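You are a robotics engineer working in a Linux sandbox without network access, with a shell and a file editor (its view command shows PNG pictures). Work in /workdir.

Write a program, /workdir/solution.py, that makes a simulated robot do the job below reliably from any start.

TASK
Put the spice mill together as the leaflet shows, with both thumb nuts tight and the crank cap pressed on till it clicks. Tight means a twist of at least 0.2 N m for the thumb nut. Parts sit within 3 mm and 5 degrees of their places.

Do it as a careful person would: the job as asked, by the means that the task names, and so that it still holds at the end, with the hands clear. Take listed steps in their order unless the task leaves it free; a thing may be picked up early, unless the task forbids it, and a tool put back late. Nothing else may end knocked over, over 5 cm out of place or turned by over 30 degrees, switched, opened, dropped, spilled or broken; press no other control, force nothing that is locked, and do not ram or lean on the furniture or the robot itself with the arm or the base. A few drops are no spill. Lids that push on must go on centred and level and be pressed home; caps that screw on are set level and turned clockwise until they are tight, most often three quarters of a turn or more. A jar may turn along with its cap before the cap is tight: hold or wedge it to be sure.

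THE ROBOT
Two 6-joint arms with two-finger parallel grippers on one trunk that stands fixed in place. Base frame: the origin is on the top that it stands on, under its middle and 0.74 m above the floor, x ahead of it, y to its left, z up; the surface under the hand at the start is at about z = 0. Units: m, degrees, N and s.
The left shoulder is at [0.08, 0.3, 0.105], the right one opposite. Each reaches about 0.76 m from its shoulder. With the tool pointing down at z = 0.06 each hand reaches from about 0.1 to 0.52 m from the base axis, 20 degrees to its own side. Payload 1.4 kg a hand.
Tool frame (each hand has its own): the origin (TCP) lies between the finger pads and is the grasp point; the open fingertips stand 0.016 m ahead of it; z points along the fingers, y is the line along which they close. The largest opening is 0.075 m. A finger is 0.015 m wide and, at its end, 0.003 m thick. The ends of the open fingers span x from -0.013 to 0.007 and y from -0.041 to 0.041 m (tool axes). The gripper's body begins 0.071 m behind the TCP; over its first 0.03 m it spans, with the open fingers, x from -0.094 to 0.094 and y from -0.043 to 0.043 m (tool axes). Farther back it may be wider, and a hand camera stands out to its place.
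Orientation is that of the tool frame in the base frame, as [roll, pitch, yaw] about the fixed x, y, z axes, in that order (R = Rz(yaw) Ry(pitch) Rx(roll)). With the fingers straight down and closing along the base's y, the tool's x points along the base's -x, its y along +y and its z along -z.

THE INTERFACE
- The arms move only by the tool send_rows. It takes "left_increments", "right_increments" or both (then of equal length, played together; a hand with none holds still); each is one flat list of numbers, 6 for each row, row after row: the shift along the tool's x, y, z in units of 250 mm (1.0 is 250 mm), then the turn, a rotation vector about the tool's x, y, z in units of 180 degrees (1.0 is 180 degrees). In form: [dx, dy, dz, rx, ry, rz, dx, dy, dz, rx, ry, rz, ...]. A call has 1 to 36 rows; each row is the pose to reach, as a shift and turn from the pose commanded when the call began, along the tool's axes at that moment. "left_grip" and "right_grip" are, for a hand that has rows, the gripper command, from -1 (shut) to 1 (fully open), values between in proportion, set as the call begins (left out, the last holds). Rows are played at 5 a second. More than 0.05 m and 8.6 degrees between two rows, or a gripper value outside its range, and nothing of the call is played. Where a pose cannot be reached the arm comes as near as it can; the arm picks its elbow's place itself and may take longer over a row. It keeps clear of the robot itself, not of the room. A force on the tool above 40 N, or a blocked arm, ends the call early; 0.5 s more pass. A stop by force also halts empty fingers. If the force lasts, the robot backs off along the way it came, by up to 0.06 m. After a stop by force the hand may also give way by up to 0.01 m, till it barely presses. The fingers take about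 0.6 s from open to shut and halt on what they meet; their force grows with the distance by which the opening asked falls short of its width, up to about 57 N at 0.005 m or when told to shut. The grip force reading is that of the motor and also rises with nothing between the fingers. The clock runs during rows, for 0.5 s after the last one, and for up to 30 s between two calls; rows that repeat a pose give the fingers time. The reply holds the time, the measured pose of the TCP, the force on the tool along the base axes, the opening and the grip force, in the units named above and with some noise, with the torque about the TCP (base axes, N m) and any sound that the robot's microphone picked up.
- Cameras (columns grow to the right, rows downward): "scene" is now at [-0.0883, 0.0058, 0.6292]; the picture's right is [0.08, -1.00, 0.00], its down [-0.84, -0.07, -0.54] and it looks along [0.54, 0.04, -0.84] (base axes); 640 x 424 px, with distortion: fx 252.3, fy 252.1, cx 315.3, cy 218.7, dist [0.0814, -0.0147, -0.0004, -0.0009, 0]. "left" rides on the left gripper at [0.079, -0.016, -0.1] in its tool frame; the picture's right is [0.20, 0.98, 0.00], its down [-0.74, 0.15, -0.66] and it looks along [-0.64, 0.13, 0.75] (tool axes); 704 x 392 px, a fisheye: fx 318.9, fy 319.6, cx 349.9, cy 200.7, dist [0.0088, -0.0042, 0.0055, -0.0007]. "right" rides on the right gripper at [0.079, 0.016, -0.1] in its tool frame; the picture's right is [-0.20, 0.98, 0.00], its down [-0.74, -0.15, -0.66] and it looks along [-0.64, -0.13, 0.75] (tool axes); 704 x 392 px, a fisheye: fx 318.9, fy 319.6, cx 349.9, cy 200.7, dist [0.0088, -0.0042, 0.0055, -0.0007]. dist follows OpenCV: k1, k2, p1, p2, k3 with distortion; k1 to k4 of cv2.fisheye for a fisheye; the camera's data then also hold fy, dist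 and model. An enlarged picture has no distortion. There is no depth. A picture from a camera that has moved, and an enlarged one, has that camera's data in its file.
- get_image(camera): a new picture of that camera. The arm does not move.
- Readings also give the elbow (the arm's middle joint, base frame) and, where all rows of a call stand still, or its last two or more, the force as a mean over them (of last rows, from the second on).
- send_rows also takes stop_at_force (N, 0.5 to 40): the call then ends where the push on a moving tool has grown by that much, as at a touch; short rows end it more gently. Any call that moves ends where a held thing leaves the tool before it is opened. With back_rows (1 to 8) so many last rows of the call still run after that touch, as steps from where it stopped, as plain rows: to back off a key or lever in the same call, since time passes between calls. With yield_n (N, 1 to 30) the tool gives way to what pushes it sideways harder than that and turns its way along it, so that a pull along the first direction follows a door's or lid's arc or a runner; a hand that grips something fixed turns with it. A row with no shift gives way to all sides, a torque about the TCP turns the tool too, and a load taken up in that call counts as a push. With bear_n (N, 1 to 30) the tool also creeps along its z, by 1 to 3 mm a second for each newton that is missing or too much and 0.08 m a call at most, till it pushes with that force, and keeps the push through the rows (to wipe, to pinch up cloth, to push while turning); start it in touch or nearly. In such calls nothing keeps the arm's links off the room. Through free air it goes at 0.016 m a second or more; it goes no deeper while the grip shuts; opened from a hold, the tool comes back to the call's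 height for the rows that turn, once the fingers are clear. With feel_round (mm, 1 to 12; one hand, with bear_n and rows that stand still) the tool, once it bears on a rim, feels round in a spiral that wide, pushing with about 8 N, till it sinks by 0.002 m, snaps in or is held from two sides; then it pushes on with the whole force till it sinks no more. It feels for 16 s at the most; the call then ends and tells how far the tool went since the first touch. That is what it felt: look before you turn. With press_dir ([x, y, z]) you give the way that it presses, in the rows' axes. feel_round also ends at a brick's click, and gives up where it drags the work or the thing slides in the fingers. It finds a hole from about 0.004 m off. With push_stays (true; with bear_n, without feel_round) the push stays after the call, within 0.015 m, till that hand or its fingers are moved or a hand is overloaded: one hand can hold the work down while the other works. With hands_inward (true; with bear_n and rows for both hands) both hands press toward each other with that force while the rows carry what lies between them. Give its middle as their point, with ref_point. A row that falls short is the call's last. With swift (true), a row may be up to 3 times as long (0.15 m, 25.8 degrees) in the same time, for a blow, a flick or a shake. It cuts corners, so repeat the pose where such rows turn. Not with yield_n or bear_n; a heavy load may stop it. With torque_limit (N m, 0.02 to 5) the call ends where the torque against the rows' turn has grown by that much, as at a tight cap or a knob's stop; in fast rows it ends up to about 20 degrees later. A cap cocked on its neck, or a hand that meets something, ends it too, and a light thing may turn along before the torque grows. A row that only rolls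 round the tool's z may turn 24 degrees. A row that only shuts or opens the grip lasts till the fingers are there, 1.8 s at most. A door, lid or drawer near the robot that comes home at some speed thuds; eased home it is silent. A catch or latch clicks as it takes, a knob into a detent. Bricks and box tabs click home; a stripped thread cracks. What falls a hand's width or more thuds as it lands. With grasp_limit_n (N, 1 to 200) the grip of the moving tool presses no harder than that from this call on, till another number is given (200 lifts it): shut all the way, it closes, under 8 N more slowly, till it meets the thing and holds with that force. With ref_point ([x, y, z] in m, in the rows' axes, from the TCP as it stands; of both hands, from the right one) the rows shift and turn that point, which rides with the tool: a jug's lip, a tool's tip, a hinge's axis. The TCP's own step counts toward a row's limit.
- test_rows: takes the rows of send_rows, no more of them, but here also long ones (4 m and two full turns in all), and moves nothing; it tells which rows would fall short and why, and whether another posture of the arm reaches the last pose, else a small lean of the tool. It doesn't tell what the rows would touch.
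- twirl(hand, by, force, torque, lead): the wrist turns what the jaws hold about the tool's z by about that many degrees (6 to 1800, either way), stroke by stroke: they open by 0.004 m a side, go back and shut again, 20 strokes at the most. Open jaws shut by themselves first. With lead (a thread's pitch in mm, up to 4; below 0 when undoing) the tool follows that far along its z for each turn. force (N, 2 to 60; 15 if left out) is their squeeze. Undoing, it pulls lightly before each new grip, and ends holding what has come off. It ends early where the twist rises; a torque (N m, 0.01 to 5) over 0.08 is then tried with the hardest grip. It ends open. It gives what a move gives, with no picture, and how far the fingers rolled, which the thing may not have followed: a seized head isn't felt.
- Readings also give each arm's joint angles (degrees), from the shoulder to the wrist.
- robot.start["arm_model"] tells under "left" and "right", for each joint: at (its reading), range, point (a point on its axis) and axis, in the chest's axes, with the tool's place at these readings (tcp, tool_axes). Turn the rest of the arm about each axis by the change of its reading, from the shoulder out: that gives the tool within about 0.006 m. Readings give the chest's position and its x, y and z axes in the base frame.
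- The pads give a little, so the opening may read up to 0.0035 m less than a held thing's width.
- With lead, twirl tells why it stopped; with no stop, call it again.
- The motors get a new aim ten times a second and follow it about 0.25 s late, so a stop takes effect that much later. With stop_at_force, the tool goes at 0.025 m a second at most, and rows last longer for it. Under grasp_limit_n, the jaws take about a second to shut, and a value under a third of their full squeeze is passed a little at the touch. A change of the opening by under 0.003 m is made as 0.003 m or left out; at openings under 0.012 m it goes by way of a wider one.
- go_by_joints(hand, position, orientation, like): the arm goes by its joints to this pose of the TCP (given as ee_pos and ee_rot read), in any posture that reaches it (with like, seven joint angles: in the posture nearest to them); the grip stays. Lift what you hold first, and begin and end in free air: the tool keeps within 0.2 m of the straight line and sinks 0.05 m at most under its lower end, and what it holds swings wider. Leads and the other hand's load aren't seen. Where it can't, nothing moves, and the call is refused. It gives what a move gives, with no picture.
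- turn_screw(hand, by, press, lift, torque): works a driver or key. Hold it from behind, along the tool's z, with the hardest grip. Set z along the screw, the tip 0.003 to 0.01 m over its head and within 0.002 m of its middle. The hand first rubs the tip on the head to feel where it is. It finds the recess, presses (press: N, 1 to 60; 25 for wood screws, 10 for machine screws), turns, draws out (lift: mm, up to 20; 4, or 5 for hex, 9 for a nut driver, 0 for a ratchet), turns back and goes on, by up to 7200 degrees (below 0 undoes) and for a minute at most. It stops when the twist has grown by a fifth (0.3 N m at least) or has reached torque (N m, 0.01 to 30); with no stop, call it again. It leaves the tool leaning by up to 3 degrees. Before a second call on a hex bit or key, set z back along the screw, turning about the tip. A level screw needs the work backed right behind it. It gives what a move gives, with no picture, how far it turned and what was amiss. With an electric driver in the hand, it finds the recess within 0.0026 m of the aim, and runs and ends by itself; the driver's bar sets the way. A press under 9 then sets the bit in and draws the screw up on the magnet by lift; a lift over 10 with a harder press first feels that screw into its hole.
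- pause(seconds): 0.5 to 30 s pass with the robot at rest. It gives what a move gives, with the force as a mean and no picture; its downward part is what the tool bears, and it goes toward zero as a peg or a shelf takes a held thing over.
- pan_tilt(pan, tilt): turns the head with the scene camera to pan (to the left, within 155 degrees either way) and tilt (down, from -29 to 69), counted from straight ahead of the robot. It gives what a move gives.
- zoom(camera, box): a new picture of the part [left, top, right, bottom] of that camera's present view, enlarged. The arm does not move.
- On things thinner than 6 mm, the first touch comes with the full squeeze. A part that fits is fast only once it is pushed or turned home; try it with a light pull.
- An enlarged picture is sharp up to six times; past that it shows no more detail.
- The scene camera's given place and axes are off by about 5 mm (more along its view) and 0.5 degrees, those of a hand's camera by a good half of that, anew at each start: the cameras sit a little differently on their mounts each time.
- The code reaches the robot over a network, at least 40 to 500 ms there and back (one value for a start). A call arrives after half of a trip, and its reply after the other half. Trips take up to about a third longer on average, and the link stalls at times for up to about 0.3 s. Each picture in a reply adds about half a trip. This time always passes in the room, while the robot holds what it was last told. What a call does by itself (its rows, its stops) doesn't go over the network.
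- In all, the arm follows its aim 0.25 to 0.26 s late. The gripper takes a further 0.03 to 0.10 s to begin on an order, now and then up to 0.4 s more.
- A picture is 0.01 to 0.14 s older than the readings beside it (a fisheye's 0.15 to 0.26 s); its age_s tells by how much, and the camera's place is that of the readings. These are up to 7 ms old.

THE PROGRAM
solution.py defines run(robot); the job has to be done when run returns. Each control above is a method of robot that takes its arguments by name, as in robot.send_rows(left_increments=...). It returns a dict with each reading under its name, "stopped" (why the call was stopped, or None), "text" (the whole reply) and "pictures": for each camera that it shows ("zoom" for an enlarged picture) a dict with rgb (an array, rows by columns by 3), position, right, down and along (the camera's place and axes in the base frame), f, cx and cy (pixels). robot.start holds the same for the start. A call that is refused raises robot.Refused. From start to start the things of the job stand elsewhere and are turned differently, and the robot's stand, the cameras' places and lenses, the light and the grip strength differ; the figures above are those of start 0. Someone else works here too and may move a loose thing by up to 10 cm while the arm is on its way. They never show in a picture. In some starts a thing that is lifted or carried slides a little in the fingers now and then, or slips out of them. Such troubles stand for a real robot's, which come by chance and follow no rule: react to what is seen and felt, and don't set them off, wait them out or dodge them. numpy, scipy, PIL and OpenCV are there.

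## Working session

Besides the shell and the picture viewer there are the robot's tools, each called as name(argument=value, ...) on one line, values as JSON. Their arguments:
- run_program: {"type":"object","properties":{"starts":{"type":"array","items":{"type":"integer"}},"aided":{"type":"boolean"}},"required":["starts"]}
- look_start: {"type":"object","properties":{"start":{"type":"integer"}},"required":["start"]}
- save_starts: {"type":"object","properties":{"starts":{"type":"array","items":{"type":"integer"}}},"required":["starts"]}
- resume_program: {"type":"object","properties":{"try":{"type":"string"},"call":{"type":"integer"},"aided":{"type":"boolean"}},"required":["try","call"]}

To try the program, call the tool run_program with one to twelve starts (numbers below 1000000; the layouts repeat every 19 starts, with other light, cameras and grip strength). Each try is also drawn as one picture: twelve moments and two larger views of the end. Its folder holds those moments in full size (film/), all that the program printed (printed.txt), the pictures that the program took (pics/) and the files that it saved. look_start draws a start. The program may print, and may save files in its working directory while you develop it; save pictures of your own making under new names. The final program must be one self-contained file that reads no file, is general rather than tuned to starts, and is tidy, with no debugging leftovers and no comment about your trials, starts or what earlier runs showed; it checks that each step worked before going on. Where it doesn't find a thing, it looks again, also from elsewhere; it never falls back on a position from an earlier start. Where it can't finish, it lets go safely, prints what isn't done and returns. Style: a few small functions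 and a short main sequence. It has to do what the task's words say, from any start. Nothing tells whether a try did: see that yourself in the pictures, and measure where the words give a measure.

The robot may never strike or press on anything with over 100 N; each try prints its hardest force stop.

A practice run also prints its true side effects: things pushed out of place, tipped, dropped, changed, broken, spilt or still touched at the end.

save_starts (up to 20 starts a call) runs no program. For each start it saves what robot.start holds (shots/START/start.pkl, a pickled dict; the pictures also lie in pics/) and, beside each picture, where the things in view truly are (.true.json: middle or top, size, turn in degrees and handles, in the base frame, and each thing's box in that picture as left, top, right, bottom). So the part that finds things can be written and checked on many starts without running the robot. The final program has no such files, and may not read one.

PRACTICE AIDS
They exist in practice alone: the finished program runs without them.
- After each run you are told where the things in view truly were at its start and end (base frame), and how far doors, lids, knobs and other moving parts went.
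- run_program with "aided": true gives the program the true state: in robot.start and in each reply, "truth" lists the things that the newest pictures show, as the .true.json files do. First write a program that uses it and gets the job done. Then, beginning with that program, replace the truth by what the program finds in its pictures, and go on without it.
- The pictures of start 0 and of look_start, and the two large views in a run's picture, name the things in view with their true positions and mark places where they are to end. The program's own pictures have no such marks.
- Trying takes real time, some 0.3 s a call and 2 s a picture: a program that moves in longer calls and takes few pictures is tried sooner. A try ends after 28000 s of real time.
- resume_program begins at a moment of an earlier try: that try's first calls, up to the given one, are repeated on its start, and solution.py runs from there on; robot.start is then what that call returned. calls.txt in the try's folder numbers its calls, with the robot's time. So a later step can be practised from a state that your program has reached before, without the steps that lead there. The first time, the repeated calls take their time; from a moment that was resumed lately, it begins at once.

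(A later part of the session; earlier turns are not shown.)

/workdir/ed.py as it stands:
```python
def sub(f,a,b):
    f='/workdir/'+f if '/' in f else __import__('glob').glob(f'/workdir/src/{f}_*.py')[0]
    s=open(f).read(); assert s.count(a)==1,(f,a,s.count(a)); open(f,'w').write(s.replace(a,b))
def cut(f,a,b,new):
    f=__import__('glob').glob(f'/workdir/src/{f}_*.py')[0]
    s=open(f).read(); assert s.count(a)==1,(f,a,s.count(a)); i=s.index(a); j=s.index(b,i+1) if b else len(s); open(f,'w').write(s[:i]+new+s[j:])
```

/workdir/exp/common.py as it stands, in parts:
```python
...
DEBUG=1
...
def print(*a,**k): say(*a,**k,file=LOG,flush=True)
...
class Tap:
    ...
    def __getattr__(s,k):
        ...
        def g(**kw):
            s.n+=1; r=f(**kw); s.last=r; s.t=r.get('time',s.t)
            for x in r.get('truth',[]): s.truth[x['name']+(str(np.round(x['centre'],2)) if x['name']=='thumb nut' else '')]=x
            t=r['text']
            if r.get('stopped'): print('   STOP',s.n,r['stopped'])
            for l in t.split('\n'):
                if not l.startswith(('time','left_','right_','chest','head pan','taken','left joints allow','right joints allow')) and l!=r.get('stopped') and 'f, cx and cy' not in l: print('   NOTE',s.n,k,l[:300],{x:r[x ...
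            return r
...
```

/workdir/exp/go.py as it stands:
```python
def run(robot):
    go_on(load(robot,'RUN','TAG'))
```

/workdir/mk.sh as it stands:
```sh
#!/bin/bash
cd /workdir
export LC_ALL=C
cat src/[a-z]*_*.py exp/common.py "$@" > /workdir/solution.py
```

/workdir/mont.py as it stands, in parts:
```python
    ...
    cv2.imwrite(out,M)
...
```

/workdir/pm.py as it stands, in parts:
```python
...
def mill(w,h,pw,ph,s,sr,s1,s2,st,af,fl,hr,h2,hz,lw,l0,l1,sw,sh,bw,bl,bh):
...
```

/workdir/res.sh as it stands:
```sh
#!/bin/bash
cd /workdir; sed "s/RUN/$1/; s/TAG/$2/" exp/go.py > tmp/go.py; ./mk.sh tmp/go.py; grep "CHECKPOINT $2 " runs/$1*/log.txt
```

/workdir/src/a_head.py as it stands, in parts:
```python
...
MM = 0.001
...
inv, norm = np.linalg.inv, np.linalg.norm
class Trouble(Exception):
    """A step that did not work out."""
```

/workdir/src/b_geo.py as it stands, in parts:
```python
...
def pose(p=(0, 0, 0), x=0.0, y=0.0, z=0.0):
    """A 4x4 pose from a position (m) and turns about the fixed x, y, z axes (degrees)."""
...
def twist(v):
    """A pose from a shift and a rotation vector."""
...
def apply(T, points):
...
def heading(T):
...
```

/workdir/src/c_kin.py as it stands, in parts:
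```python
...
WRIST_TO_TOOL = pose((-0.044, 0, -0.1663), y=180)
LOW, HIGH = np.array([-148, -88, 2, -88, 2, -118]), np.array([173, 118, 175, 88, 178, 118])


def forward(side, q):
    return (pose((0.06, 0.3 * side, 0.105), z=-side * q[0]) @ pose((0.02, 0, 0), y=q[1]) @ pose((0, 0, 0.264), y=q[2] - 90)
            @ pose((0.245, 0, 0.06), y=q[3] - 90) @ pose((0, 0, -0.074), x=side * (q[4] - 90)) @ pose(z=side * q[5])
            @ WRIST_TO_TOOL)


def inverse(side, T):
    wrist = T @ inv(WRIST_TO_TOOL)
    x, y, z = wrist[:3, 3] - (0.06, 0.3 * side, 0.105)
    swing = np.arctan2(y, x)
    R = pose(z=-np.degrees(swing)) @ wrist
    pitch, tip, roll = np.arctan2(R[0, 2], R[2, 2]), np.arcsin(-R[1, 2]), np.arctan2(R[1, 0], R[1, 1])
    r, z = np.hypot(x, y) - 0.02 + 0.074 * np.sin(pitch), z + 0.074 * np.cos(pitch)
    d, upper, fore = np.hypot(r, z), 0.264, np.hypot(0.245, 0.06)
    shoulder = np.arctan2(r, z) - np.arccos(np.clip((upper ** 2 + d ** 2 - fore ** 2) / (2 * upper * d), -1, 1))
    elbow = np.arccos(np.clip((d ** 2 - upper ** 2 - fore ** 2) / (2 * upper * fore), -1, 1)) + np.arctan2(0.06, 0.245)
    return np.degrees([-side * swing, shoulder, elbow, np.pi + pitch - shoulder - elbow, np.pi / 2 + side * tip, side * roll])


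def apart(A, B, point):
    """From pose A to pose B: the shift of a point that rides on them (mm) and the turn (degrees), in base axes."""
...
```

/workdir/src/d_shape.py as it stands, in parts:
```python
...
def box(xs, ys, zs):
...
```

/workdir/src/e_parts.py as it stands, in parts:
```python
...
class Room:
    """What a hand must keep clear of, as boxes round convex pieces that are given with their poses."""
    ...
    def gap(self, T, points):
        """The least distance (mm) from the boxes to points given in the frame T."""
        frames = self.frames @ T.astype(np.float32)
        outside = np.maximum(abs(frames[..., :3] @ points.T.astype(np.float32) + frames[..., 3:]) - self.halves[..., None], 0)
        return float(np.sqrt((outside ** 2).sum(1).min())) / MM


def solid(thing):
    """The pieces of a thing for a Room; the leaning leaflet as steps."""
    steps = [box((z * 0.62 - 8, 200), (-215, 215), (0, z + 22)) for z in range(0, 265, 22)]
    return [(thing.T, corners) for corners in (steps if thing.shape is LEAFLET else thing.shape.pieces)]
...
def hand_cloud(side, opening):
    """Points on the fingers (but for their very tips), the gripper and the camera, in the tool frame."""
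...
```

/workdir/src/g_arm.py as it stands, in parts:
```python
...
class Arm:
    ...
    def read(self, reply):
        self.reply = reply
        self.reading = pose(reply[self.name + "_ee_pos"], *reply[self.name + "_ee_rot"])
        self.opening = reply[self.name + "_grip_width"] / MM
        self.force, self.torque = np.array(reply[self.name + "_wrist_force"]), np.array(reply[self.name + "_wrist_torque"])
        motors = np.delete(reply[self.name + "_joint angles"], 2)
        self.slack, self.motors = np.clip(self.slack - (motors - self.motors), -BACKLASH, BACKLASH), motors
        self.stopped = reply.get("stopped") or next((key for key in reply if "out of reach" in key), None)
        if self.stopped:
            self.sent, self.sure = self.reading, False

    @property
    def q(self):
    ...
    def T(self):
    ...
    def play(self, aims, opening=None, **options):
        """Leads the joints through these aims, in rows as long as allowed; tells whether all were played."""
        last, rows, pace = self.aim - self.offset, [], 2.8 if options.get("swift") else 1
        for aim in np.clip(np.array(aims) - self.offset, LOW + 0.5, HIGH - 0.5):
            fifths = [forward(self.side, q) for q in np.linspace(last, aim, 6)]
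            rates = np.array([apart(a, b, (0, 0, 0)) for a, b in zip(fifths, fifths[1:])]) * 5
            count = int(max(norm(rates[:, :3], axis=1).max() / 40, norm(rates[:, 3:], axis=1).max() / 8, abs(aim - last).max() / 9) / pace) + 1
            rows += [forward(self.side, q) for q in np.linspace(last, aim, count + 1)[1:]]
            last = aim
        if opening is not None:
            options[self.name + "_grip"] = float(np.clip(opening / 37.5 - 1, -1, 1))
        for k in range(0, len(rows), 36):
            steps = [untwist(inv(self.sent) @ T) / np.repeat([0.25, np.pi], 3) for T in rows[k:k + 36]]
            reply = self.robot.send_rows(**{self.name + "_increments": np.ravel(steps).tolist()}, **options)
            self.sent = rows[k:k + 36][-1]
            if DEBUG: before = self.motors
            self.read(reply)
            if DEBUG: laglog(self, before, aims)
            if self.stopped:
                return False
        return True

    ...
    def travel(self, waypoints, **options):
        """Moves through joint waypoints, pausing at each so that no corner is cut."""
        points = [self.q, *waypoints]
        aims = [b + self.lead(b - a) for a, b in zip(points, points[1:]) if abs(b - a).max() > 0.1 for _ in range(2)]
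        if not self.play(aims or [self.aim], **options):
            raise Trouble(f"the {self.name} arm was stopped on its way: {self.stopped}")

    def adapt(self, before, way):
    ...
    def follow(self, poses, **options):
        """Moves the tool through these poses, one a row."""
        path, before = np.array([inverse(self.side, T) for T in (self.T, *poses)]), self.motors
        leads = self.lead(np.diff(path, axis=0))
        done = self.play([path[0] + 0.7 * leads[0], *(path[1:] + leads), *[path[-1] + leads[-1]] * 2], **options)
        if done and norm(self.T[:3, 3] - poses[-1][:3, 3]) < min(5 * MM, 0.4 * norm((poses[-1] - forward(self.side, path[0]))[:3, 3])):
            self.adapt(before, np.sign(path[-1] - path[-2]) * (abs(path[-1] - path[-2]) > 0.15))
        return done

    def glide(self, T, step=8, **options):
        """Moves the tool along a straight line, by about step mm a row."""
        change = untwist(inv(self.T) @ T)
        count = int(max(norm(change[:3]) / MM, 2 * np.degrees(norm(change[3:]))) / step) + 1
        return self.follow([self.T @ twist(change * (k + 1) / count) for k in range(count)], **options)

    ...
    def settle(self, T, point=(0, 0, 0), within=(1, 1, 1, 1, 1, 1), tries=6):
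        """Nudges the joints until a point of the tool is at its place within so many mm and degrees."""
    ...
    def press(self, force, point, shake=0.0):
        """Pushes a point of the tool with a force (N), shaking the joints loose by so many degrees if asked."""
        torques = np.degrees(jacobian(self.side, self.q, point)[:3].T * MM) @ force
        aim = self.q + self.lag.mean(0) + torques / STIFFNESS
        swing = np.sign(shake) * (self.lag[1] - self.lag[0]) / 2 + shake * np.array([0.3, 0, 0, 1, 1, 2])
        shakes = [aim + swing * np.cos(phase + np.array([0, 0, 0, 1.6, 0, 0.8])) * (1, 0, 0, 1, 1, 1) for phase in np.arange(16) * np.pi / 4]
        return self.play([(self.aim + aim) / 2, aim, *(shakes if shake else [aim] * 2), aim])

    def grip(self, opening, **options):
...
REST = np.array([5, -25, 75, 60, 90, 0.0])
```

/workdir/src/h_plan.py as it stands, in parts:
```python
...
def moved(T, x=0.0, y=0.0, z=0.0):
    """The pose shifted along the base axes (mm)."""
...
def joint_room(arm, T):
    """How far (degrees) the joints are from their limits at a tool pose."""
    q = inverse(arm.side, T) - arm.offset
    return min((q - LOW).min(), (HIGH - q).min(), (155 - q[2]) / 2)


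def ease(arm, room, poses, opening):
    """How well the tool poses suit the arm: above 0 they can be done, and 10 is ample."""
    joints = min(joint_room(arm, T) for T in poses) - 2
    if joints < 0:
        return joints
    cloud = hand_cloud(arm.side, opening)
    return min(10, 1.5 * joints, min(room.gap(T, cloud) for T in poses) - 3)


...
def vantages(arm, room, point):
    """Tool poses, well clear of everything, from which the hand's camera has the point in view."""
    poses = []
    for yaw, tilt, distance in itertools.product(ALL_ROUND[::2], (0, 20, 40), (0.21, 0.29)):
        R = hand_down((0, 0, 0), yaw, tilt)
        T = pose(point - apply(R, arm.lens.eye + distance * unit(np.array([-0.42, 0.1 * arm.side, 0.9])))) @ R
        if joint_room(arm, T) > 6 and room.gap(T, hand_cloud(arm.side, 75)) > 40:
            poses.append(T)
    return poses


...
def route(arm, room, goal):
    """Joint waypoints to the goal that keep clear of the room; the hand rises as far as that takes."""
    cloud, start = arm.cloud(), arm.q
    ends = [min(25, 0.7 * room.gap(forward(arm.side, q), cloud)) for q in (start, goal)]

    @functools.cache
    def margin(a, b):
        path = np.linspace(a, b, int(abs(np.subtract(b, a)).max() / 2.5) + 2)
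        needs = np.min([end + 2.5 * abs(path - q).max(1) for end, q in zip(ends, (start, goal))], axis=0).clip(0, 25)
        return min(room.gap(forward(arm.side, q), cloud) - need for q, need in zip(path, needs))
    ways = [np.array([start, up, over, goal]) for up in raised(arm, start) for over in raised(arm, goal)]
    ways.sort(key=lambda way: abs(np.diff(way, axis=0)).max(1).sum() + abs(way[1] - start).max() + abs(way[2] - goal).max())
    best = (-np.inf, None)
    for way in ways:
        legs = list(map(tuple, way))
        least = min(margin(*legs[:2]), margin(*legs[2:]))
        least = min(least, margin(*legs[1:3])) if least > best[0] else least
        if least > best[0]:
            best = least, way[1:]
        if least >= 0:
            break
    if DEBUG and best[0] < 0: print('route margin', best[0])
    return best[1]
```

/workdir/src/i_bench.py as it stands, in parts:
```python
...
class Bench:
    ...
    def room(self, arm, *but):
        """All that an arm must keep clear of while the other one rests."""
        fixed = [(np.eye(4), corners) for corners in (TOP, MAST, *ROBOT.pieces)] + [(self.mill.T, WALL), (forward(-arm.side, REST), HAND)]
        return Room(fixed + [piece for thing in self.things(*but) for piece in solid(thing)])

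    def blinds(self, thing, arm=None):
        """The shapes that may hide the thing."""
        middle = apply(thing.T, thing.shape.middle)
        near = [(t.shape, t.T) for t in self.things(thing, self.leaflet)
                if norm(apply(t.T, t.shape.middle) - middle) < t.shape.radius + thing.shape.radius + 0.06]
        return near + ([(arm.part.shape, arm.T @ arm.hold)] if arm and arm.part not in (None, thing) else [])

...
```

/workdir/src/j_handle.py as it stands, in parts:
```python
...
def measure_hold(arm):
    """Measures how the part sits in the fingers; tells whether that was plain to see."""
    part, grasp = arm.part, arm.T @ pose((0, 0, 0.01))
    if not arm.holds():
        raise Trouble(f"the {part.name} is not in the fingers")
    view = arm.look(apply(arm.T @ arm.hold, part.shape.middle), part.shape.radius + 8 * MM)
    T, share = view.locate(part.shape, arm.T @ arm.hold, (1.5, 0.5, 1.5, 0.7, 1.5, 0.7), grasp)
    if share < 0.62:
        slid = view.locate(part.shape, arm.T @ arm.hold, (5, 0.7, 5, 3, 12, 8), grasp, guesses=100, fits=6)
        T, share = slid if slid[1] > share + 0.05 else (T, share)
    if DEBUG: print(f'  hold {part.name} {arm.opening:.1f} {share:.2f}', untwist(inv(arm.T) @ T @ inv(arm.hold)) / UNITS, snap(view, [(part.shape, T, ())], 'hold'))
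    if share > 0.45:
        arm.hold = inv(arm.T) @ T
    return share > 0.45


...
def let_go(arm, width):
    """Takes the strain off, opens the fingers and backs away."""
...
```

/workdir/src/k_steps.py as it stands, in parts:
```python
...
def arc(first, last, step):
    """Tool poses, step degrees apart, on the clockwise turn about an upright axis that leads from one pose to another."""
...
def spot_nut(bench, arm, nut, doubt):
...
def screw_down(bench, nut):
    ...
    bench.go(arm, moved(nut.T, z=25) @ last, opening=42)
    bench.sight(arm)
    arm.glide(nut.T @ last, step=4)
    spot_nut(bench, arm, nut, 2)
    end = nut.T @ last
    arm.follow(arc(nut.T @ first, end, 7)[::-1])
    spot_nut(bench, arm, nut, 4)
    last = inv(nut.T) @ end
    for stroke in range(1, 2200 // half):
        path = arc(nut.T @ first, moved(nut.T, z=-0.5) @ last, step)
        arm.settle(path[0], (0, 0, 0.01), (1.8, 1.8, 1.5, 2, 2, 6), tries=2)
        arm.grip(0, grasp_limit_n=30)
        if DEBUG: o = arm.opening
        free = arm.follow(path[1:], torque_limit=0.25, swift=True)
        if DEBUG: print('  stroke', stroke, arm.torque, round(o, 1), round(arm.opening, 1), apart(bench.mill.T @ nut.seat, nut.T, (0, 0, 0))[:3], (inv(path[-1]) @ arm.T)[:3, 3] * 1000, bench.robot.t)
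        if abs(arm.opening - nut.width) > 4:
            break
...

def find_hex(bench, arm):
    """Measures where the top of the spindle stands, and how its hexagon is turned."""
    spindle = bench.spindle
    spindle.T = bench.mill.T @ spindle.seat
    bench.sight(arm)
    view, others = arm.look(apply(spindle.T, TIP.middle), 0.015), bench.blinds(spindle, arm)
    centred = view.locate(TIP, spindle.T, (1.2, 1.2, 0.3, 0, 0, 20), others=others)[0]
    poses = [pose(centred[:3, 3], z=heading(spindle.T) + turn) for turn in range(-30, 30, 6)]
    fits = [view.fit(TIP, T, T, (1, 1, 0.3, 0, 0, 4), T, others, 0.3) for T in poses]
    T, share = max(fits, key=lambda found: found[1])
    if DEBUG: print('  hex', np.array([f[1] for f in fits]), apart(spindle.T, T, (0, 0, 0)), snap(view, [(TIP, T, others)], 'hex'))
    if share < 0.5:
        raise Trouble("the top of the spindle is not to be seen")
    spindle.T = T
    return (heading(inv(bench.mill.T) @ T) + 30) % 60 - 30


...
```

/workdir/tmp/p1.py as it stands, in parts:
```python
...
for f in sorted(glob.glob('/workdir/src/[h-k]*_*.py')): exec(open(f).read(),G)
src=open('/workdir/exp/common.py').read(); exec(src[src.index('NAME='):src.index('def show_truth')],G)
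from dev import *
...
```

```bash
cd /workdir; tail -n +18 $(ls -d runs/* | tail -1)/log.txt | grep -v -E "^  (check|sight)" | cut -c1-180
```

```text
  align [-0.86  1.65 -0.19  0.15  0.34 -2.56]
   advance 6.7 [-1.21  0.9   6.1  -0.13  0.04  0.31] [1.3 2.  1.7]
   advance 0.1 [-1.25  0.52  0.41 -0.21 -0.02  0.29] [0.8 1.8 1.2]
swing [(6.5, 'right', 24, 75, 15), (6.2, 'right', 16, 75, 30), (5.9, 'right', 8, 0, 45), (7.4, 'right', 8, 15, 60)]
  spot thumb nut 0.66 [ 0.35 -0.46  1.54  0.    0.   -0.  ] #10
  spot thumb nut 0.68 [ 1.08 -4.86  0.51  0.   -0.01 -0.  ] #11
  stroke 1 [ 0.29 -0.19  0.06] 24.9 24.9 [ 1.43 -5.32  9.06] [-0.04 -1.43 -1.83] 602.3
  stroke 2 [ 0.28 -0.16  0.07] 25.5 25.5 [ 1.43 -5.32  9.06] [ 0.26 -1.47 -0.39] 614.1
  stroke 3 [ 0.17 -0.08  0.05] 25.5 25.5 [ 1.43 -5.32  9.06] [-0.5  -1.4  -1.17] 624.1
  spot thumb nut 0.72 [ 0.13  0.17 -0.79  0.    0.    0.  ] #12
  stroke 4 [ 0.37 -0.19  0.08] 24.9 24.9 [ 1.56 -5.14  8.27] [ 0.18 -1.42  0.54] 634.9
  stroke 5 [ 0.24 -0.11  0.08] 25.5 25.5 [ 1.56 -5.14  8.27] [-0.75 -1.55 -0.1 ] 648.0
  stroke 6 [ 0.18 -0.15  0.04] 25.5 25.2 [ 1.56 -5.14  8.27] [-0.14 -1.33 -1.45] 659.5
  spot thumb nut 0.71 [ 0.26  0.04 -1.24  0.01  0.01 -0.  ] #13
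  stroke 7 [ 0.32 -0.13  0.09] 25.2 24.9 [ 1.82 -5.1   7.03] [ 0.29 -1.51 -1.19] 673.5
  stroke 8 [ 0.31 -0.16  0.07] 25.5 25.5 [ 1.82 -5.1   7.03] [-1.28 -1.68 -0.  ] 686.2
  stroke 9 [0.12 0.04 0.06] 25.5 25.5 [ 1.82 -5.1   7.03] [-0.06 -1.65  0.38] 696.0
  spot thumb nut 0.75 [-0.25  0.06 -1.08  0.01  0.   -0.  ] #14
  stroke 10 [ 0.44 -0.25  0.06] 24.9 24.9 [ 1.57 -5.04  5.95] [ 1.33 -1.53  1.98] 710.1
  stroke 11 [ 0.34 -0.14  0.06] 25.8 25.8 [ 1.57 -5.04  5.95] [ 0.51 -1.45 -0.46] 723.5
  stroke 12 [ 0.25 -0.13  0.07] 25.5 25.5 [ 1.57 -5.04  5.95] [ 0.33 -1.17 -1.69] 737.0
  spot thumb nut 0.72 [-0.07 -0.08 -0.64 -0.   -0.01 -0.  ] #15
  stroke 13 [ 0.21 -0.04  0.1 ] 24.9 24.9 [ 1.51 -5.12  5.31] [-0.52 -1.46 -1.23] 751.1
  stroke 14 [ 0.32 -0.16  0.06] 25.5 25.5 [ 1.51 -5.12  5.31] [ 0.74 -1.32  0.55] 762.3
  stroke 15 [ 0.18 -0.11  0.07] 25.8 25.5 [ 1.51 -5.12  5.31] [-0.36 -1.45 -1.22] 775.7
  spot thumb nut 0.68 [ 0.04 -0.23 -1.03 -0.   -0.   -0.  ] #16
  stroke 16 [ 0.32 -0.08  0.09] 24.9 24.9 [ 1.55 -5.35  4.28] [-0.21 -1.26  0.08] 788.0
  stroke 17 [ 0.25 -0.12  0.05] 25.5 25.5 [ 1.55 -5.35  4.28] [ 0.36 -1.34 -0.47] 801.1
  stroke 18 [ 0.16 -0.13  0.17] 25.8 25.8 [ 1.55 -5.35  4.28] [ 1.82 -1.23  1.05] 812.0
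  spot thumb nut 0.67 [-0.19  0.02 -0.86 -0.   -0.01  0.  ] #17
  stroke 19 [ 0.11 -0.06  0.27] 24.9 25.5 [ 1.35 -5.33  3.42] [-1.3  -1.28 -0.73] 824.7
  stroke 20 [ 0.09 -0.01  0.26] 25.5 25.5 [ 1.35 -5.33  3.42] [-1.48 -1.17  1.3 ] 837.0
   STOP 418 stopped in row 4 (right hand): the torque grew by the amount asked; the commanded pose is now the measured one
  stroke 21 [ 0.01 -0.1  -0.2 ] 25.2 25.8 [ 1.35 -5.33  3.42] [-2.57 -0.86 -0.61] 845.6
   tighten 3.0 [-0.07 -0.2  -0.26] -109.6 [-0.05 -0.08 -0.29 -0.52  0.35  4.21]
   tighten 4.5 [-0.17 -0.26 -0.05] -109.6 [-0.05 -0.05 -0.33 -0.62  0.54  5.7 ]
   tighten 6.0 [0.09 0.13 0.09] -109.6 [-0.12  0.06 -0.49 -0.6   0.64  7.11]
   tighten 7.5 [ 0.08 -0.1   0.2 ] -109.6 [-0.25  0.04 -0.48 -0.66  0.92  8.48]
   tighten 9.0 [0.1  0.17 0.35] -109.7 [-0.29  0.07 -0.52 -0.71  1.11  9.76]
   tighten 10.5 [0.07 0.03 0.48] -110.2 [-0.35  0.   -0.42 -0.86  1.31 10.7 ]
   tighten 12.0 [0.08 0.18 0.46] -112.0 [-0.41  0.09 -0.53 -0.72  1.22 10.31]
   tighten 13.5 [0.   0.08 0.5 ] -113.1 [-0.47  0.07 -0.51 -0.73  1.19 10.65]
  spot thumb nut 0.71 [-0.15 -0.78  1.26  0.51  0.24 -0.02] #19
  confirm thumb nut True [-0.15 -0.78  1.26  0.51  0.24 -0.02]
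CHECKPOINT 4 432 t 864.2
plan thumb nut 8.0 right 8 105 
  spot thumb nut 0.71 [ 3.1   0.62  5.8   0.7   0.35 -0.15] #20
  spot thumb nut 0.72 [-2.82  1.43 -0.64  0.3  -0.25 -0.06] #21
  hold thumb nut 24.9 0.77 [-2.14  0.03  0.41  0.11 -0.12 -0.06] #22
  hold thumb nut 24.9 0.74 [ 0.13  0.06 -0.23 -0.21  0.19 -0.04] #23
  align [-1.02 -3.3  -3.49  0.81 -0.41  0.04]
  align [ -0.16   0.62   0.36   1.09  -1.41 -13.23]
  align [ 0.14  0.41  1.01  0.27  0.11 -1.25]
   advance 5.0 [-0.6   0.78  3.72 -0.35  0.15  0.28] [3.1 4.4 0.6]
   advance 0.0 [-0.24  0.89  0.13  0.07 -0.19  0.2 ] [3.1 5.3 3.2]
swing [(6.5, 'left', 16, 315, 15), (8.0, 'left', 16, 315, 30), (9.5, 'left', 24, 315, 45), (11.0, 'left', 24, 315, 60), (12.5, 'left', 24, 315, 75), (11.5, 'left', 16, 315, 90), (6
  spot thumb nut 0.73 [ 0.66  0.34  0.46 -0.02  0.    0.  ] #28
  spot thumb nut 0.65 [-1.48 -2.32  1.13 -0.01 -0.01 -0.  ] #29
  stroke 1 [0.13 0.03 0.07] 25.2 24.9 [-0.82 -1.98  8.59] [ 0.43 -1.04 -0.28] 957.0
  stroke 2 [0.1  0.09 0.08] 25.2 24.9 [-0.82 -1.98  8.59] [-1.07 -1.05 -1.57] 969.1
  stroke 3 [ 0.14 -0.01  0.07] 25.2 24.9 [-0.82 -1.98  8.59] [ 0.95 -0.91 -0.08] 981.6
  spot thumb nut 0.66 [ 0.18 -0.15 -1.4  -0.   -0.01  0.  ] #30
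  stroke 4 [0.09 0.01 0.09] 25.2 24.9 [-0.64 -2.13  7.19] [ 0.18 -1.17 -1.32] 995.6
  stroke 5 [0.14 0.06 0.07] 25.2 24.9 [-0.64 -2.13  7.19] [ 0.29 -1.3  -0.69] 1008.5
  stroke 6 [0.11 0.02 0.1 ] 25.2 24.9 [-0.64 -2.13  7.19] [ 0.35 -1.18 -0.86] 1021.2
  spot thumb nut 0.69 [ 0.75  0.84 -1.2  -0.01 -0.01  0.  ] #31
  stroke 7 [0.12 0.09 0.09] 25.2 24.9 [ 0.11 -1.3   5.99] [-1.95 -1.49 -0.6 ] 1036.4
  stroke 8 [0.13 0.08 0.09] 25.2 24.9 [ 0.11 -1.3   5.99] [-0.11 -1.22  0.67] 1049.4
  stroke 9 [0.1  0.04 0.11] 25.2 24.9 [ 0.11 -1.3   5.99] [-1.35 -1.34 -1.17] 1062.3
  spot thumb nut 0.72 [-0.28 -0.44 -1.08 -0.01 -0.02  0.  ] #32
  stroke 10 [ 0.12 -0.1   0.08] 25.2 24.9 [-0.17 -1.74  4.91] [-1.23 -1.43 -0.38] 1077.0
  stroke 11 [ 0.02 -0.12  0.1 ] 25.2 24.9 [-0.17 -1.74  4.91] [-2.   -1.41 -0.3 ] 1091.4
  stroke 12 [0.12 0.   0.12] 25.2 24.9 [-0.17 -1.74  4.91] [-0.78 -1.14 -0.52] 1104.7
  spot thumb nut 0.71 [ 0.39  0.05 -1.27 -0.01 -0.01  0.  ] #33
  stroke 13 [0.04 0.1  0.08] 25.2 24.9 [ 0.22 -1.69  3.64] [-0.72 -1.82 -0.29] 1119.2
  stroke 14 [0.09 0.   0.04] 25.2 24.9 [ 0.22 -1.69  3.64] [-1.26 -1.65  0.2 ] 1132.7
  stroke 15 [ 0.01 -0.22  0.15] 25.2 24.9 [ 0.22 -1.69  3.64] [-0.52 -1.69 -0.22] 1146.6
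  spot thumb nut 0.64 [-0.94 -0.39 -1.03 -0.01 -0.01 -0.  ] #34
   STOP 541 stopped in row 5 (left hand): the torque grew by the amount asked; the commanded pose is now the measured one
  stroke 16 [ 0.11 -0.02 -0.45] 25.2 24.9 [-0.72 -2.08  2.61] [-10.7   -4.24   1.49] 1157.5
   tighten 3.0 [ 0.24  0.14 -0.12] -170.8 [-0.32 -0.85  0.3  -1.28 -0.14 -3.94]
   tighten 4.5 [0.16 0.11 0.02] -170.8 [-0.44 -1.11  0.64 -1.88 -0.53 -5.59]
   tighten 6.0 [0.28 0.21 0.19] -170.8 [-0.57 -1.41  1.03 -2.52 -0.97 -7.22]
   tighten 7.5 [0.02 0.03 0.36] -171.8 [-0.5  -1.67  1.39 -2.93 -1.4  -7.69]
   tighten 9.0 [-0.02  0.    0.41] -172.9 [-0.62 -1.95  1.76 -3.4  -1.9  -8.27]
   tighten 10.5 [-0.05 -0.01  0.47] -174.2 [-0.69 -2.18  2.06 -3.74 -2.15 -8.67]
   tighten 12.0 [-0.03 -0.09  0.54] -175.6 [-0.75 -2.24  2.16 -3.86 -2.31 -8.81]
  spot thumb nut 0.69 [-0.24  0.09  1.89 -0.38 -0.08 -0.32] #36
  confirm thumb nut True [-0.24  0.09  1.89 -0.38 -0.08 -0.32]
CHECKPOINT 5 554 t 1174.2
plan crank 3.5 left 24 30 
  spot crank 0.87 [-3.11 -2.41  2.15 -0.72  0.29 -0.13] #37
  spot crank 0.85 [-1.19 -0.09 -0.56  0.1   0.31  0.09] #38
  hold crank 17.1 0.84 [-0.28  0.2  -1.    0.92 -0.21  1.39] #39
  hex [0.45 0.39 0.71 0.72 0.72 0.72 0.72 0.47 0.48 0.47] [-0.18  0.14 -0.26 -0.    0.   -2.58] #41
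  hold crank 17.1 0.88 [-0.35  0.11  0.55 -0.13 -0.03  0.13] #42
  align [-1.58 -2.98 -3.22 -0.83 -0.13  0.08]
  align [ 2.4   0.5  -0.46 -0.32 -0.61  2.61]
  align [-1.51 -0.09 -1.19 -0.35 -0.23  0.28]
  align [-1.03  0.86 -1.13  0.08 -1.18 -0.55]
   advance 18.4 [ 2.21  1.14 20.08 -0.08 -0.12  0.02] [ 5.  -3.1  3.9]
   advance 14.1 [ 1.79  0.24 18.03 -0.23 -0.2   0.06] [ 3.5 -3.2  2.3]
   shake [-0.37  0.94 15.45  0.12  0.44  0.2 ] [-0.9 -0.1 -0.9]
   advance 9.5 [ 0.65 -0.47 10.92 -0.2   0.19  0.23] [ 4.5 -5.   2.9]
   advance 4.9 [ 1.26 -1.12  6.62 -0.39  0.08  0.23] [ 4.8 -5.1  2.8]
   advance 0.6 [ 0.93 -1.62  2.32 -0.51 -0.1   0.17] [ 4.3 -5.   3.2]
   advance 0.0 [ 1.23 -0.85  0.68 -0.33 -0.05  0.04] [ 3.9 -4.3  4.9]
  spot crank 0.87 [-0.15 -0.61 -0.01  6.06 -0.27 -2.04] #48
  confirm crank True [-0.15 -0.61 -0.01  6.06 -0.27 -2.04]
TRUTH burr spindle [-10.68   2.12 107.  ] -152.0 1 [0.052, 0.162]
TRUTH mill crank [-11.97 -35.87 155.  ] -92.0 6 [0.134, 0.177]
CHECKPOINT 6 616 t 1281.2
plan crank cap 4.5 right 16 75 
  spot crank cap 0.94 [ 2.22 -1.49 11.08 -0.57  1.36 -0.08] #49
   STOP 621 stopped in row 11 (right hand): the force on the tool passed its limit at 40 N (the readings are from after the stop); the commanded pose is now the measured one
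   NOTE 621 send_rows stops so far: 1, the hardest at 40 N {'stops so far': '1, the hardest at 40 N'}
  spot crank cap 0.95 [-3.21  1.51 -0.22 -0.13  0.19 -0.1 ] #50
   NOTE 623 send_rows stops so far: 1, the hardest at 40 N {'stops so far': '1, the hardest at 40 N'}
   STOP 624 stopped in row 5 (right hand): the arm was blocked (hand on something outside); the commanded pose is now the measured one
   NOTE 624 send_rows stops so far: 2, the hardest at 40 N {'stops so far': '2, the hardest at 40 N'}
   STOP 625 stopped in row 6 (right hand): the arm was blocked (hand on something outside); the commanded pose is now the measured one
   NOTE 625 send_rows stops so far: 3, the hardest at 40 N {'stops so far': '3, the hardest at 40 N'}
   STOP 626 stopped in row 6 (right hand): the arm was blocked (hand on something outside); the commanded pose is now the measured one
   NOTE 626 send_rows stops so far: 4, the hardest at 40 N {'stops so far': '4, the hardest at 40 N'}
   STOP 627 stopped in row 6 (right hand): the arm was blocked (hand on something outside); the commanded pose is now the measured one
   NOTE 627 send_rows stops so far: 5, the hardest at 40 N {'stops so far': '5, the hardest at 40 N'}
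   STOP 628 stopped in row 5 (right hand): the arm was blocked (hand on something outside); the commanded pose is now the measured one
   NOTE 628 send_rows stops so far: 6, the hardest at 40 N {'stops so far': '6, the hardest at 40 N'}
   STOP 629 stopped in row 6 (right hand): the arm was blocked (hand on something outside); the commanded pose is now the measured one
   NOTE 629 send_rows stops so far: 7, the hardest at 40 N {'stops so far': '7, the hardest at 40 N'}
   NOTE 630 send_rows stops so far: 7, the hardest at 40 N {'stops so far': '7, the hardest at 40 N'}
   NOTE 631 send_rows stops so far: 7, the hardest at 40 N {'stops so far': '7, the hardest at 40 N'}
Fitting the crank cap: the crank cap is not in the fingers.
   NOTE 632 send_rows stops so far: 7, the hardest at 40 N {'stops so far': '7, the hardest at 40 N'}
   NOTE 633 send_rows stops so far: 7, the hardest at 40 N {'stops so far': '7, the hardest at 40 N'}
   NOTE 634 send_rows stops so far: 7, the hardest at 40 N {'stops so far': '7, the hardest at 40 N'}
   NOTE 635 send_rows right hand out of reach, approached as far as the arm can: row 1 (row 1: joint 4 at its end (1 is at the shoulder); short by 0.022 m and 2.0 degrees) {'right 
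   NOTE 635 send_rows stops so far: 7, the hardest at 40 N {'right hand out of reach, approached as far as the arm can': 'row 1 (row 1: joint 4 at its end (1 is at the shoulder); s
Fitting the crank cap: the right arm was stopped on its way: right hand out of reach, approached as far as the arm can.
```

```bash
cd /workdir/runs/037_start3 && ls -l --time-style=full-iso d001* d019* d036* d050* log.txt | awk '{print $7,$9}'; ls film; rm -f ../../tmp/a.png; python3 ../../mont.py ../../tmp/a.png 3 520 film/11* d049* d050* d048* d041* d042*; tail -22 lag.txt | cut -c1-200
```

```text
03:52:51.455857656 d001_spot.jpg
03:55:46.036881116 d019_spot.jpg
03:58:39.579567703 d036_spot.jpg
03:59:52.386746259 d050_spot.jpg
03:59:59.162136023 log.txt
00_523s.png
01_556s.png
02_619s.png
03_688s.png
04_764s.png
05_850s.png
06_871s.png
07_969s.png
08_1077s.png
09_1182s.png
10_1284s.png
11_1325s.png
follow 1 crank 48.5 18.7 75.0 64.1 85.4 -10.8 48.6 18.7 75.3 63.9 85.5 -11.1 48.62 18.04 76.63 64.36 86.81 -12.19 3.9 -4.3 4.9
follow 1 crank 48.6 18.7 75.3 63.9 85.5 -11.1 48.8 18.9 75.0 63.9 87.3 -5.5 49.07 18.28 75.15 63.54 89.02 -4.8 1.3 -0.2 0.6
settle 1 crank 48.8 18.9 75.0 63.9 87.3 -5.5 48.8 18.9 74.9 64.0 86.4 -8.4 48.66 18.52 74.77 65.18 85.42 -9.67 -0.3 -0.1 -0.7
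let_go 1 - 48.8 18.9 74.9 64.0 86.4 -8.4 48.8 19.0 74.9 64.0 86.5 -8.4 48.64 18.57 74.72 63.91 86.32 -8.52 -0.5 1.2 -2.5
grip 1 - 48.8 19.0 74.9 64.0 86.5 -8.4 48.8 18.9 74.9 64.0 86.5 -8.4 48.64 18.57 74.72 63.91 86.32 -8.52 -0.3 1.4 -2.1
follow 1 - 48.8 18.9 74.9 64.0 86.5 -8.4 48.4 17.8 68.2 71.2 86.3 -8.6 47.92 15.4 67.94 71.96 86.03 -9.34 -0.6 -0.4 -2.5
travel 1 - 48.4 17.8 68.2 71.2 86.3 -8.6 4.3 -27.3 74.9 62.7 90.5 0.2 4.59 -27.26 76.47 60.5 92.02 1.48 -0.2 -1.9 3.1
travel -1 - 4.9 -26.9 75.9 61.7 89.6 0.3 70.5 67.4 18.0 80.1 87.8 -3.7 70.49 69.69 14.45 82.65 87.37 -5.14 -2.1 -3.4 0.7
follow -1 - 70.5 67.4 18.0 80.1 87.8 -3.7 69.5 69.2 18.7 78.5 87.5 -3.6 69.52 69.26 18.46 78.6 87.5 -3.68 -2.1 -1.4 1.9
follow -1 - 69.5 69.2 18.7 78.5 87.5 -3.6 69.7 68.2 20.7 76.9 87.5 -3.6 69.7 73.48 14.06 79.8 86.94 -3.71 0.3 1.2 5.8
settle -1 - 69.7 68.2 20.7 76.9 87.5 -3.6 69.8 67.8 21.7 76.3 87.6 -3.6 69.82 67.72 21.91 76.19 87.69 -3.57 -0.8 -2.5 1.6
settle -1 - 69.8 67.8 21.7 76.3 87.6 -3.6 69.8 68.6 20.2 76.6 87.7 -3.6 69.85 68.67 20.11 76.73 87.76 -3.63 -0.9 -5.3 -1.0
settle -1 - 69.8 68.6 20.2 76.6 87.7 -3.6 69.9 66.9 24.0 74.8 87.7 -3.6 69.88 67.14 23.56 75.01 87.78 -3.61 -1.0 -5.0 0.0
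settle -1 - 69.9 66.9 24.0 74.8 87.7 -3.6 69.8 68.1 22.1 76.1 87.7 -3.6 69.87 68.47 21.3 76.54 87.71 -3.63 -2.5 -6.1 -0.7
settle -1 - 69.8 68.1 22.1 76.1 87.7 -3.6 69.8 68.5 20.2 76.6 87.7 -3.6 69.85 68.53 20.26 76.52 87.75 -3.63 -1.4 -4.2 0.5
settle -1 - 69.8 68.5 20.2 76.6 87.7 -3.6 69.8 69.1 19.0 76.6 87.7 -3.6 69.84 70.81 15.62 78.38 87.71 -3.63 -1.2 -3.3 0.1
grip -1 - 69.8 69.1 19.0 76.6 87.7 -3.6 69.9 69.3 18.6 77.1 87.7 -3.6 69.84 70.81 15.62 78.38 87.71 -3.63 -0.1 -2.6 1.7
follow -1 crank_cap 69.9 69.3 18.6 77.1 87.7 -3.6 69.8 67.6 14.6 82.3 87.6 -3.7 69.92 67.4 13.81 82.29 87.58 -3.64 -0.4 0.1 0.2
let_go -1 - 69.8 67.6 14.6 82.3 87.6 -3.7 69.8 67.7 14.3 82.4 87.6 -3.7 69.82 67.11 14.74 81.64 87.52 -3.73 -0.5 -0.4 0.7
grip -1 - 69.8 67.7 14.3 82.4 87.6 -3.7 69.7 67.8 14.3 82.5 87.6 -3.7 69.82 67.11 14.74 81.64 87.52 -3.73 0.6 0.5 0.1
follow -1 - 69.7 67.8 14.3 82.5 87.6 -3.7 69.6 64.7 16.0 85.6 87.6 -3.8 69.54 62.54 13.81 86.67 87.31 -4.1 0.2 1.3 -1.7
travel -1 - 69.6 64.7 16.0 85.6 87.6 -3.8 68.3 62.4 16.3 85.9 87.6 -3.8 68.33 63.67 13.76 87.29 87.55 -3.83 0.8 1.9 -1.5
```

View /workdir/tmp/a.png

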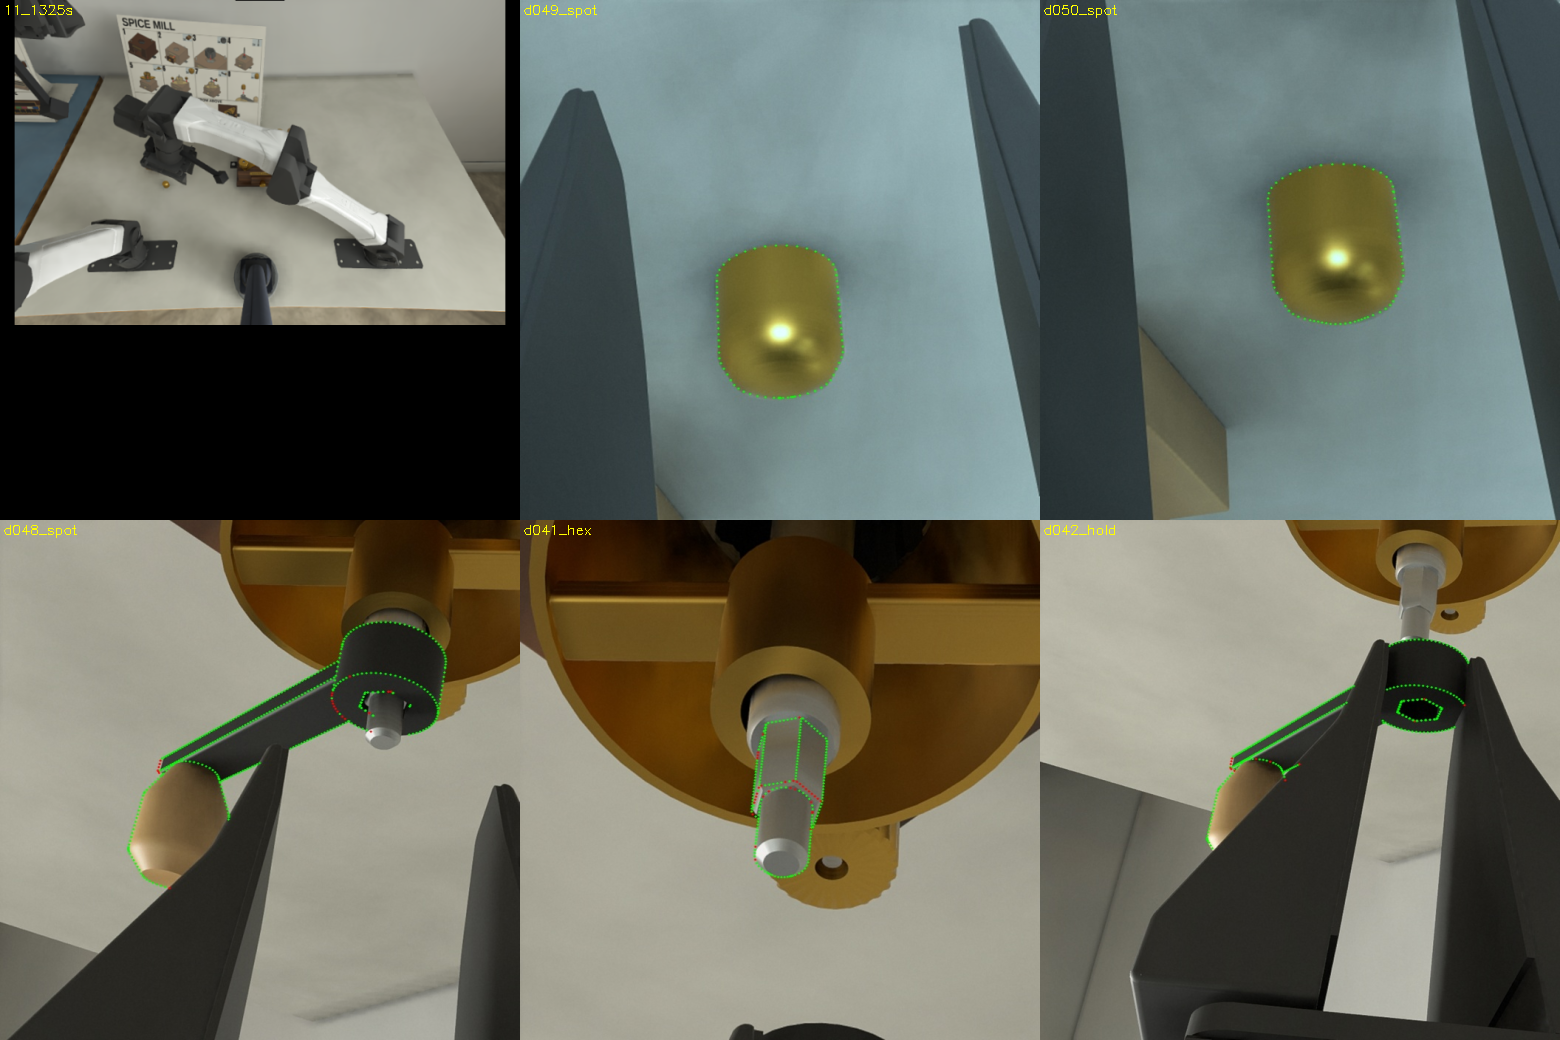

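```bash
cd /workdir && python3 - <<'E'
from ed import *
sub('c',"np.array([-148, -88, 2, -88, 2, -118])","np.array([-148, -88, 22, -88, 2, -118])")
cut('c','def forward(','def inverse(','''def arm_frames(side, q):
    """The frames of the upper arm, the forearm and the wrist."""
    upper = pose((0.06, 0.3 * side, 0.105), z=-side * q[0]) @ pose((0.02, 0, 0), y=q[1])
    fore = upper @ pose((0, 0, 0.264), y=q[2] - 90)
    return upper, fore, fore @ pose((0.245, 0, 0.06), y=q[3] - 90)


def forward(side, q):
    return arm_frames(side, q)[2] @ pose((0, 0, -0.074), x=side * (q[4] - 90)) @ pose(z=side * q[5]) @ WRIST_TO_TOOL


def limbs(side, q):
    """Points inside the arm, which is about 45 mm thick round each of them."""
    upper, fore, wrist = arm_frames(side, q)
    return np.vstack([apply(upper, np.linspace((0, 0, 0.15), (0, 0, 0.264), 3)), apply(wrist, ((0, 0, -0.06), (0.05, 0, -0.06))),
                      apply(fore, np.linspace((0.03, 0, 0.05), (0.245, 0, 0.06), 6))])


''')
sub('e','''        return float(np.sqrt((outside ** 2).sum(1).min())) / MM
''','''        return float(np.sqrt((outside ** 2).sum(1).min())) / MM

    def clearance(self, side, q, cloud):
        """The least distance (mm) from the boxes to an arm and to the points that ride on its tool."""
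        return min(self.gap(forward(side, q), cloud), self.gap(np.eye(4), limbs(side, q)) - 45)
''')
sub('h',"(155 - q[2]) / 2)","(155 - q[2]) / 2, (q[2] - 32) / 2)")
sub('h',"min(room.gap(T, cloud) for T in poses) - 3)","min(room.clearance(arm.side, inverse(arm.side, T), cloud) for T in poses) - 3)")
sub('h',"room.gap(T, hand_cloud(arm.side, 75)) > 40","room.clearance(arm.side, inverse(arm.side, T), hand_cloud(arm.side, 75)) > 40")
sub('h',"0.7 * room.gap(forward(arm.side, q), cloud))","0.7 * room.clearance(arm.side, q, cloud))")
sub('h',"return min(room.gap(forward(arm.side, q), cloud) - need","return min(room.clearance(arm.side, q, cloud) - need")
sub('i','''        return Room(fixed + [''','''        fixed += [(pose(point), box(*[(-50, 50)] * 3)) for point in limbs(-arm.side, REST)]
        return Room(fixed + [''')
sub('g','''; tells whether all were played."""''','''."""''')
sub('g','''            if self.stopped:
                return False
        return True
''','''            if self.stopped:
                raise Trouble(f"the {self.name} arm was stopped ({self.stopped})")
''')
sub('g','''        if not self.play(aims or [self.aim], **options):
            raise Trouble(f"the {self.name} arm was stopped on its way: {self.stopped}")
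''','''        self.play(aims or [self.aim], **options)
''')
sub('g','''        done = self.play([path[0]''','''        self.play([path[0]''')
sub('g',"        if done and norm(","        if norm(")
sub('g',"        return done\n","")
sub('g',"        return self.follow([self.T","        self.follow([self.T")
sub('g',"        return self.play([(self.aim + aim) / 2, aim, *","        self.play([(self.aim + aim) / 2, aim, *")
cut('k','    for stroke in range(1, 2200','def find_hex(','''    stiff, height = False, nut.T[2, 3]
    for stroke in range(1, 2200 // half):
        path = arc(nut.T @ first, moved(nut.T, z=-0.5) @ last, step)
        arm.settle(path[0], (0, 0, 0.01), (1.8, 1.8, 1.5, 2, 2, 6), tries=2)
        if stiff and tighten(arm):
            let_go(arm, nut.width)
            return arm
        arm.grip(0, grasp_limit_n=30)
        arm.follow(path[1 + stiff:], swift=True)
        if DEBUG: print('  stroke', stroke, arm.torque, round(arm.opening, 1), apart(bench.mill.T @ nut.seat, nut.T, (0, 0, 0))[:3], (inv(path[-1]) @ arm.T)[:3, 3] * 1000, bench.robot.t)
        stiff = abs(arm.torque[2]) > 0.17
        arm.grip(40)
        arm.follow(path[::-1], swift=True)
        if stroke % 3 == 0:
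            spot_nut(bench, arm, nut, 1.5)
            stiff, height = stiff or nut.T[2, 3] > height - 0.3 * MM, nut.T[2, 3]
    let_go(arm, nut.width)
    raise Trouble("the thumb nut does not get tight")


def tighten(arm):
    """Twists the nut harder and harder with the full grip; tells whether it holds well over the asked twist."""
    arm.grip(0, grasp_limit_n=200)
    start, axis, twists = arm.T, pose(apply(arm.T, (0, 0, 0.01))), []
    for ahead in range(4, 15, 2):
        arm.play([inverse(arm.side, axis @ pose(z=-ahead) @ inv(axis) @ start) + arm.lag.mean(0)] * 3)
        if DEBUG: print('   tighten', ahead, arm.torque, round(heading(arm.T), 1), arm.aim - arm.q, arm.reply[arm.name + '_grasp_force'])
        twists.append(abs(arm.torque[2]))
        if not 0.02 * ahead - 0.03 < twists[-1] < 0.5:
            break
    return max(twists) > 0.35


''')
sub('j',"print(f'  hold {part.name} {arm.opening:.1f} {share:.2f}',","print(f'  hold {part.name} {arm.opening:.1f} {arm.reply.get(arm.name + \"_grasp_force\")}N {share:.2f}',")
sub('exp/common.py',"'taken',","'taken','stops so far',")
E
./res.sh 037 6; python3 tmp/p1.py 3 2>&1 | tail -4; (python3 tmp/p1.py 0 1 2 4 5 6 7 8 9 10 11 12 13 14 15 16 17 18 > tmp/o1.txt 2>&1 &)
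```

```text
CHECKPOINT 6 616 t 1281.2
  swing left (24, 315, 75)
plan crank 2.1 right 24 150 
plan crank cap 3.5 left 16 75 
time 8
```

resume_program(try="037_start3", call=616, aided=true)

```text
start 3: the program crashed; ended at 1577 s after 173 calls; force stops 0; side effects: none; picture: runs/038_start3/film.png
truly, at the start (base frame, m): mill drawer middle [0.306, 0.155, 0.02], turned -95.0 degrees; ring burr middle [0.147, 0.193, 0.013], turned -107.0 degrees; burr spindle middle [0.334, 0.295, 0.063], turned -103.0 degrees; brass hopper middle [0.427, -0.169, 0.032], turned 39.0 degrees; mill crank middle [0.198, -0.121, 0.016], turned -44.0 degrees; thumb nut middle [0.211, 0.078, 0.009], turned 63.0 degrees; thumb nut middle [0.42, -0.364, 0.009], turned -179.0 degrees; crank cap middle [0.255, 0.261, 0.009], turned 131.0 degrees; spindle block middle [0.334, 0.295, 0.008], turned -103.0 degrees; leaflet middle [0.578, 0.182, 0.133], turned -97.0 degrees
truly, at the end (base frame, m): mill drawer middle [0.29, -0.02, 0.029], turned -90.0 degrees; ring burr middle [0.325, -0.021, 0.073], turned -90.0 degrees; burr spindle middle [0.324, -0.02, 0.107], turned -153.0 degrees; brass hopper middle [0.324, -0.02, 0.106], turned 135.0 degrees; mill crank middle [0.322, -0.058, 0.155], turned -93.0 degrees; thumb nut middle [0.274, 0.031, 0.086], turned -31.0 degrees; thumb nut middle [0.376, -0.071, 0.086], turned -136.0 degrees; crank cap middle [0.32, -0.005, 0.106], turned -42.0 degrees; leaflet middle [0.578, 0.182, 0.133], turned -97.0 degrees; spindle block middle [0.333, 0.295, 0.008], turned -103.0 degrees
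730 crank cap the crank cap is not on its seat
789 crank cap the crank cap is not on its seat
Traceback (most recent call last):
  File "solution.py", line 1482, in run
    go_on(load(robot,'037','6'))
    ~~~~~^^^^^^^^^^^^^^^^^^^^^^^
  File "solution.py", line 1407, in go_on
    install(bench, part, step)
    ~~~~~~~^^^^^^^^^^^^^^^^^^^
  File "solution.py", line 1387, in install
    raise Trouble(f"the {part.name} could not be fitted")
<run_path>.Trouble: the crank cap could not be fitted
```

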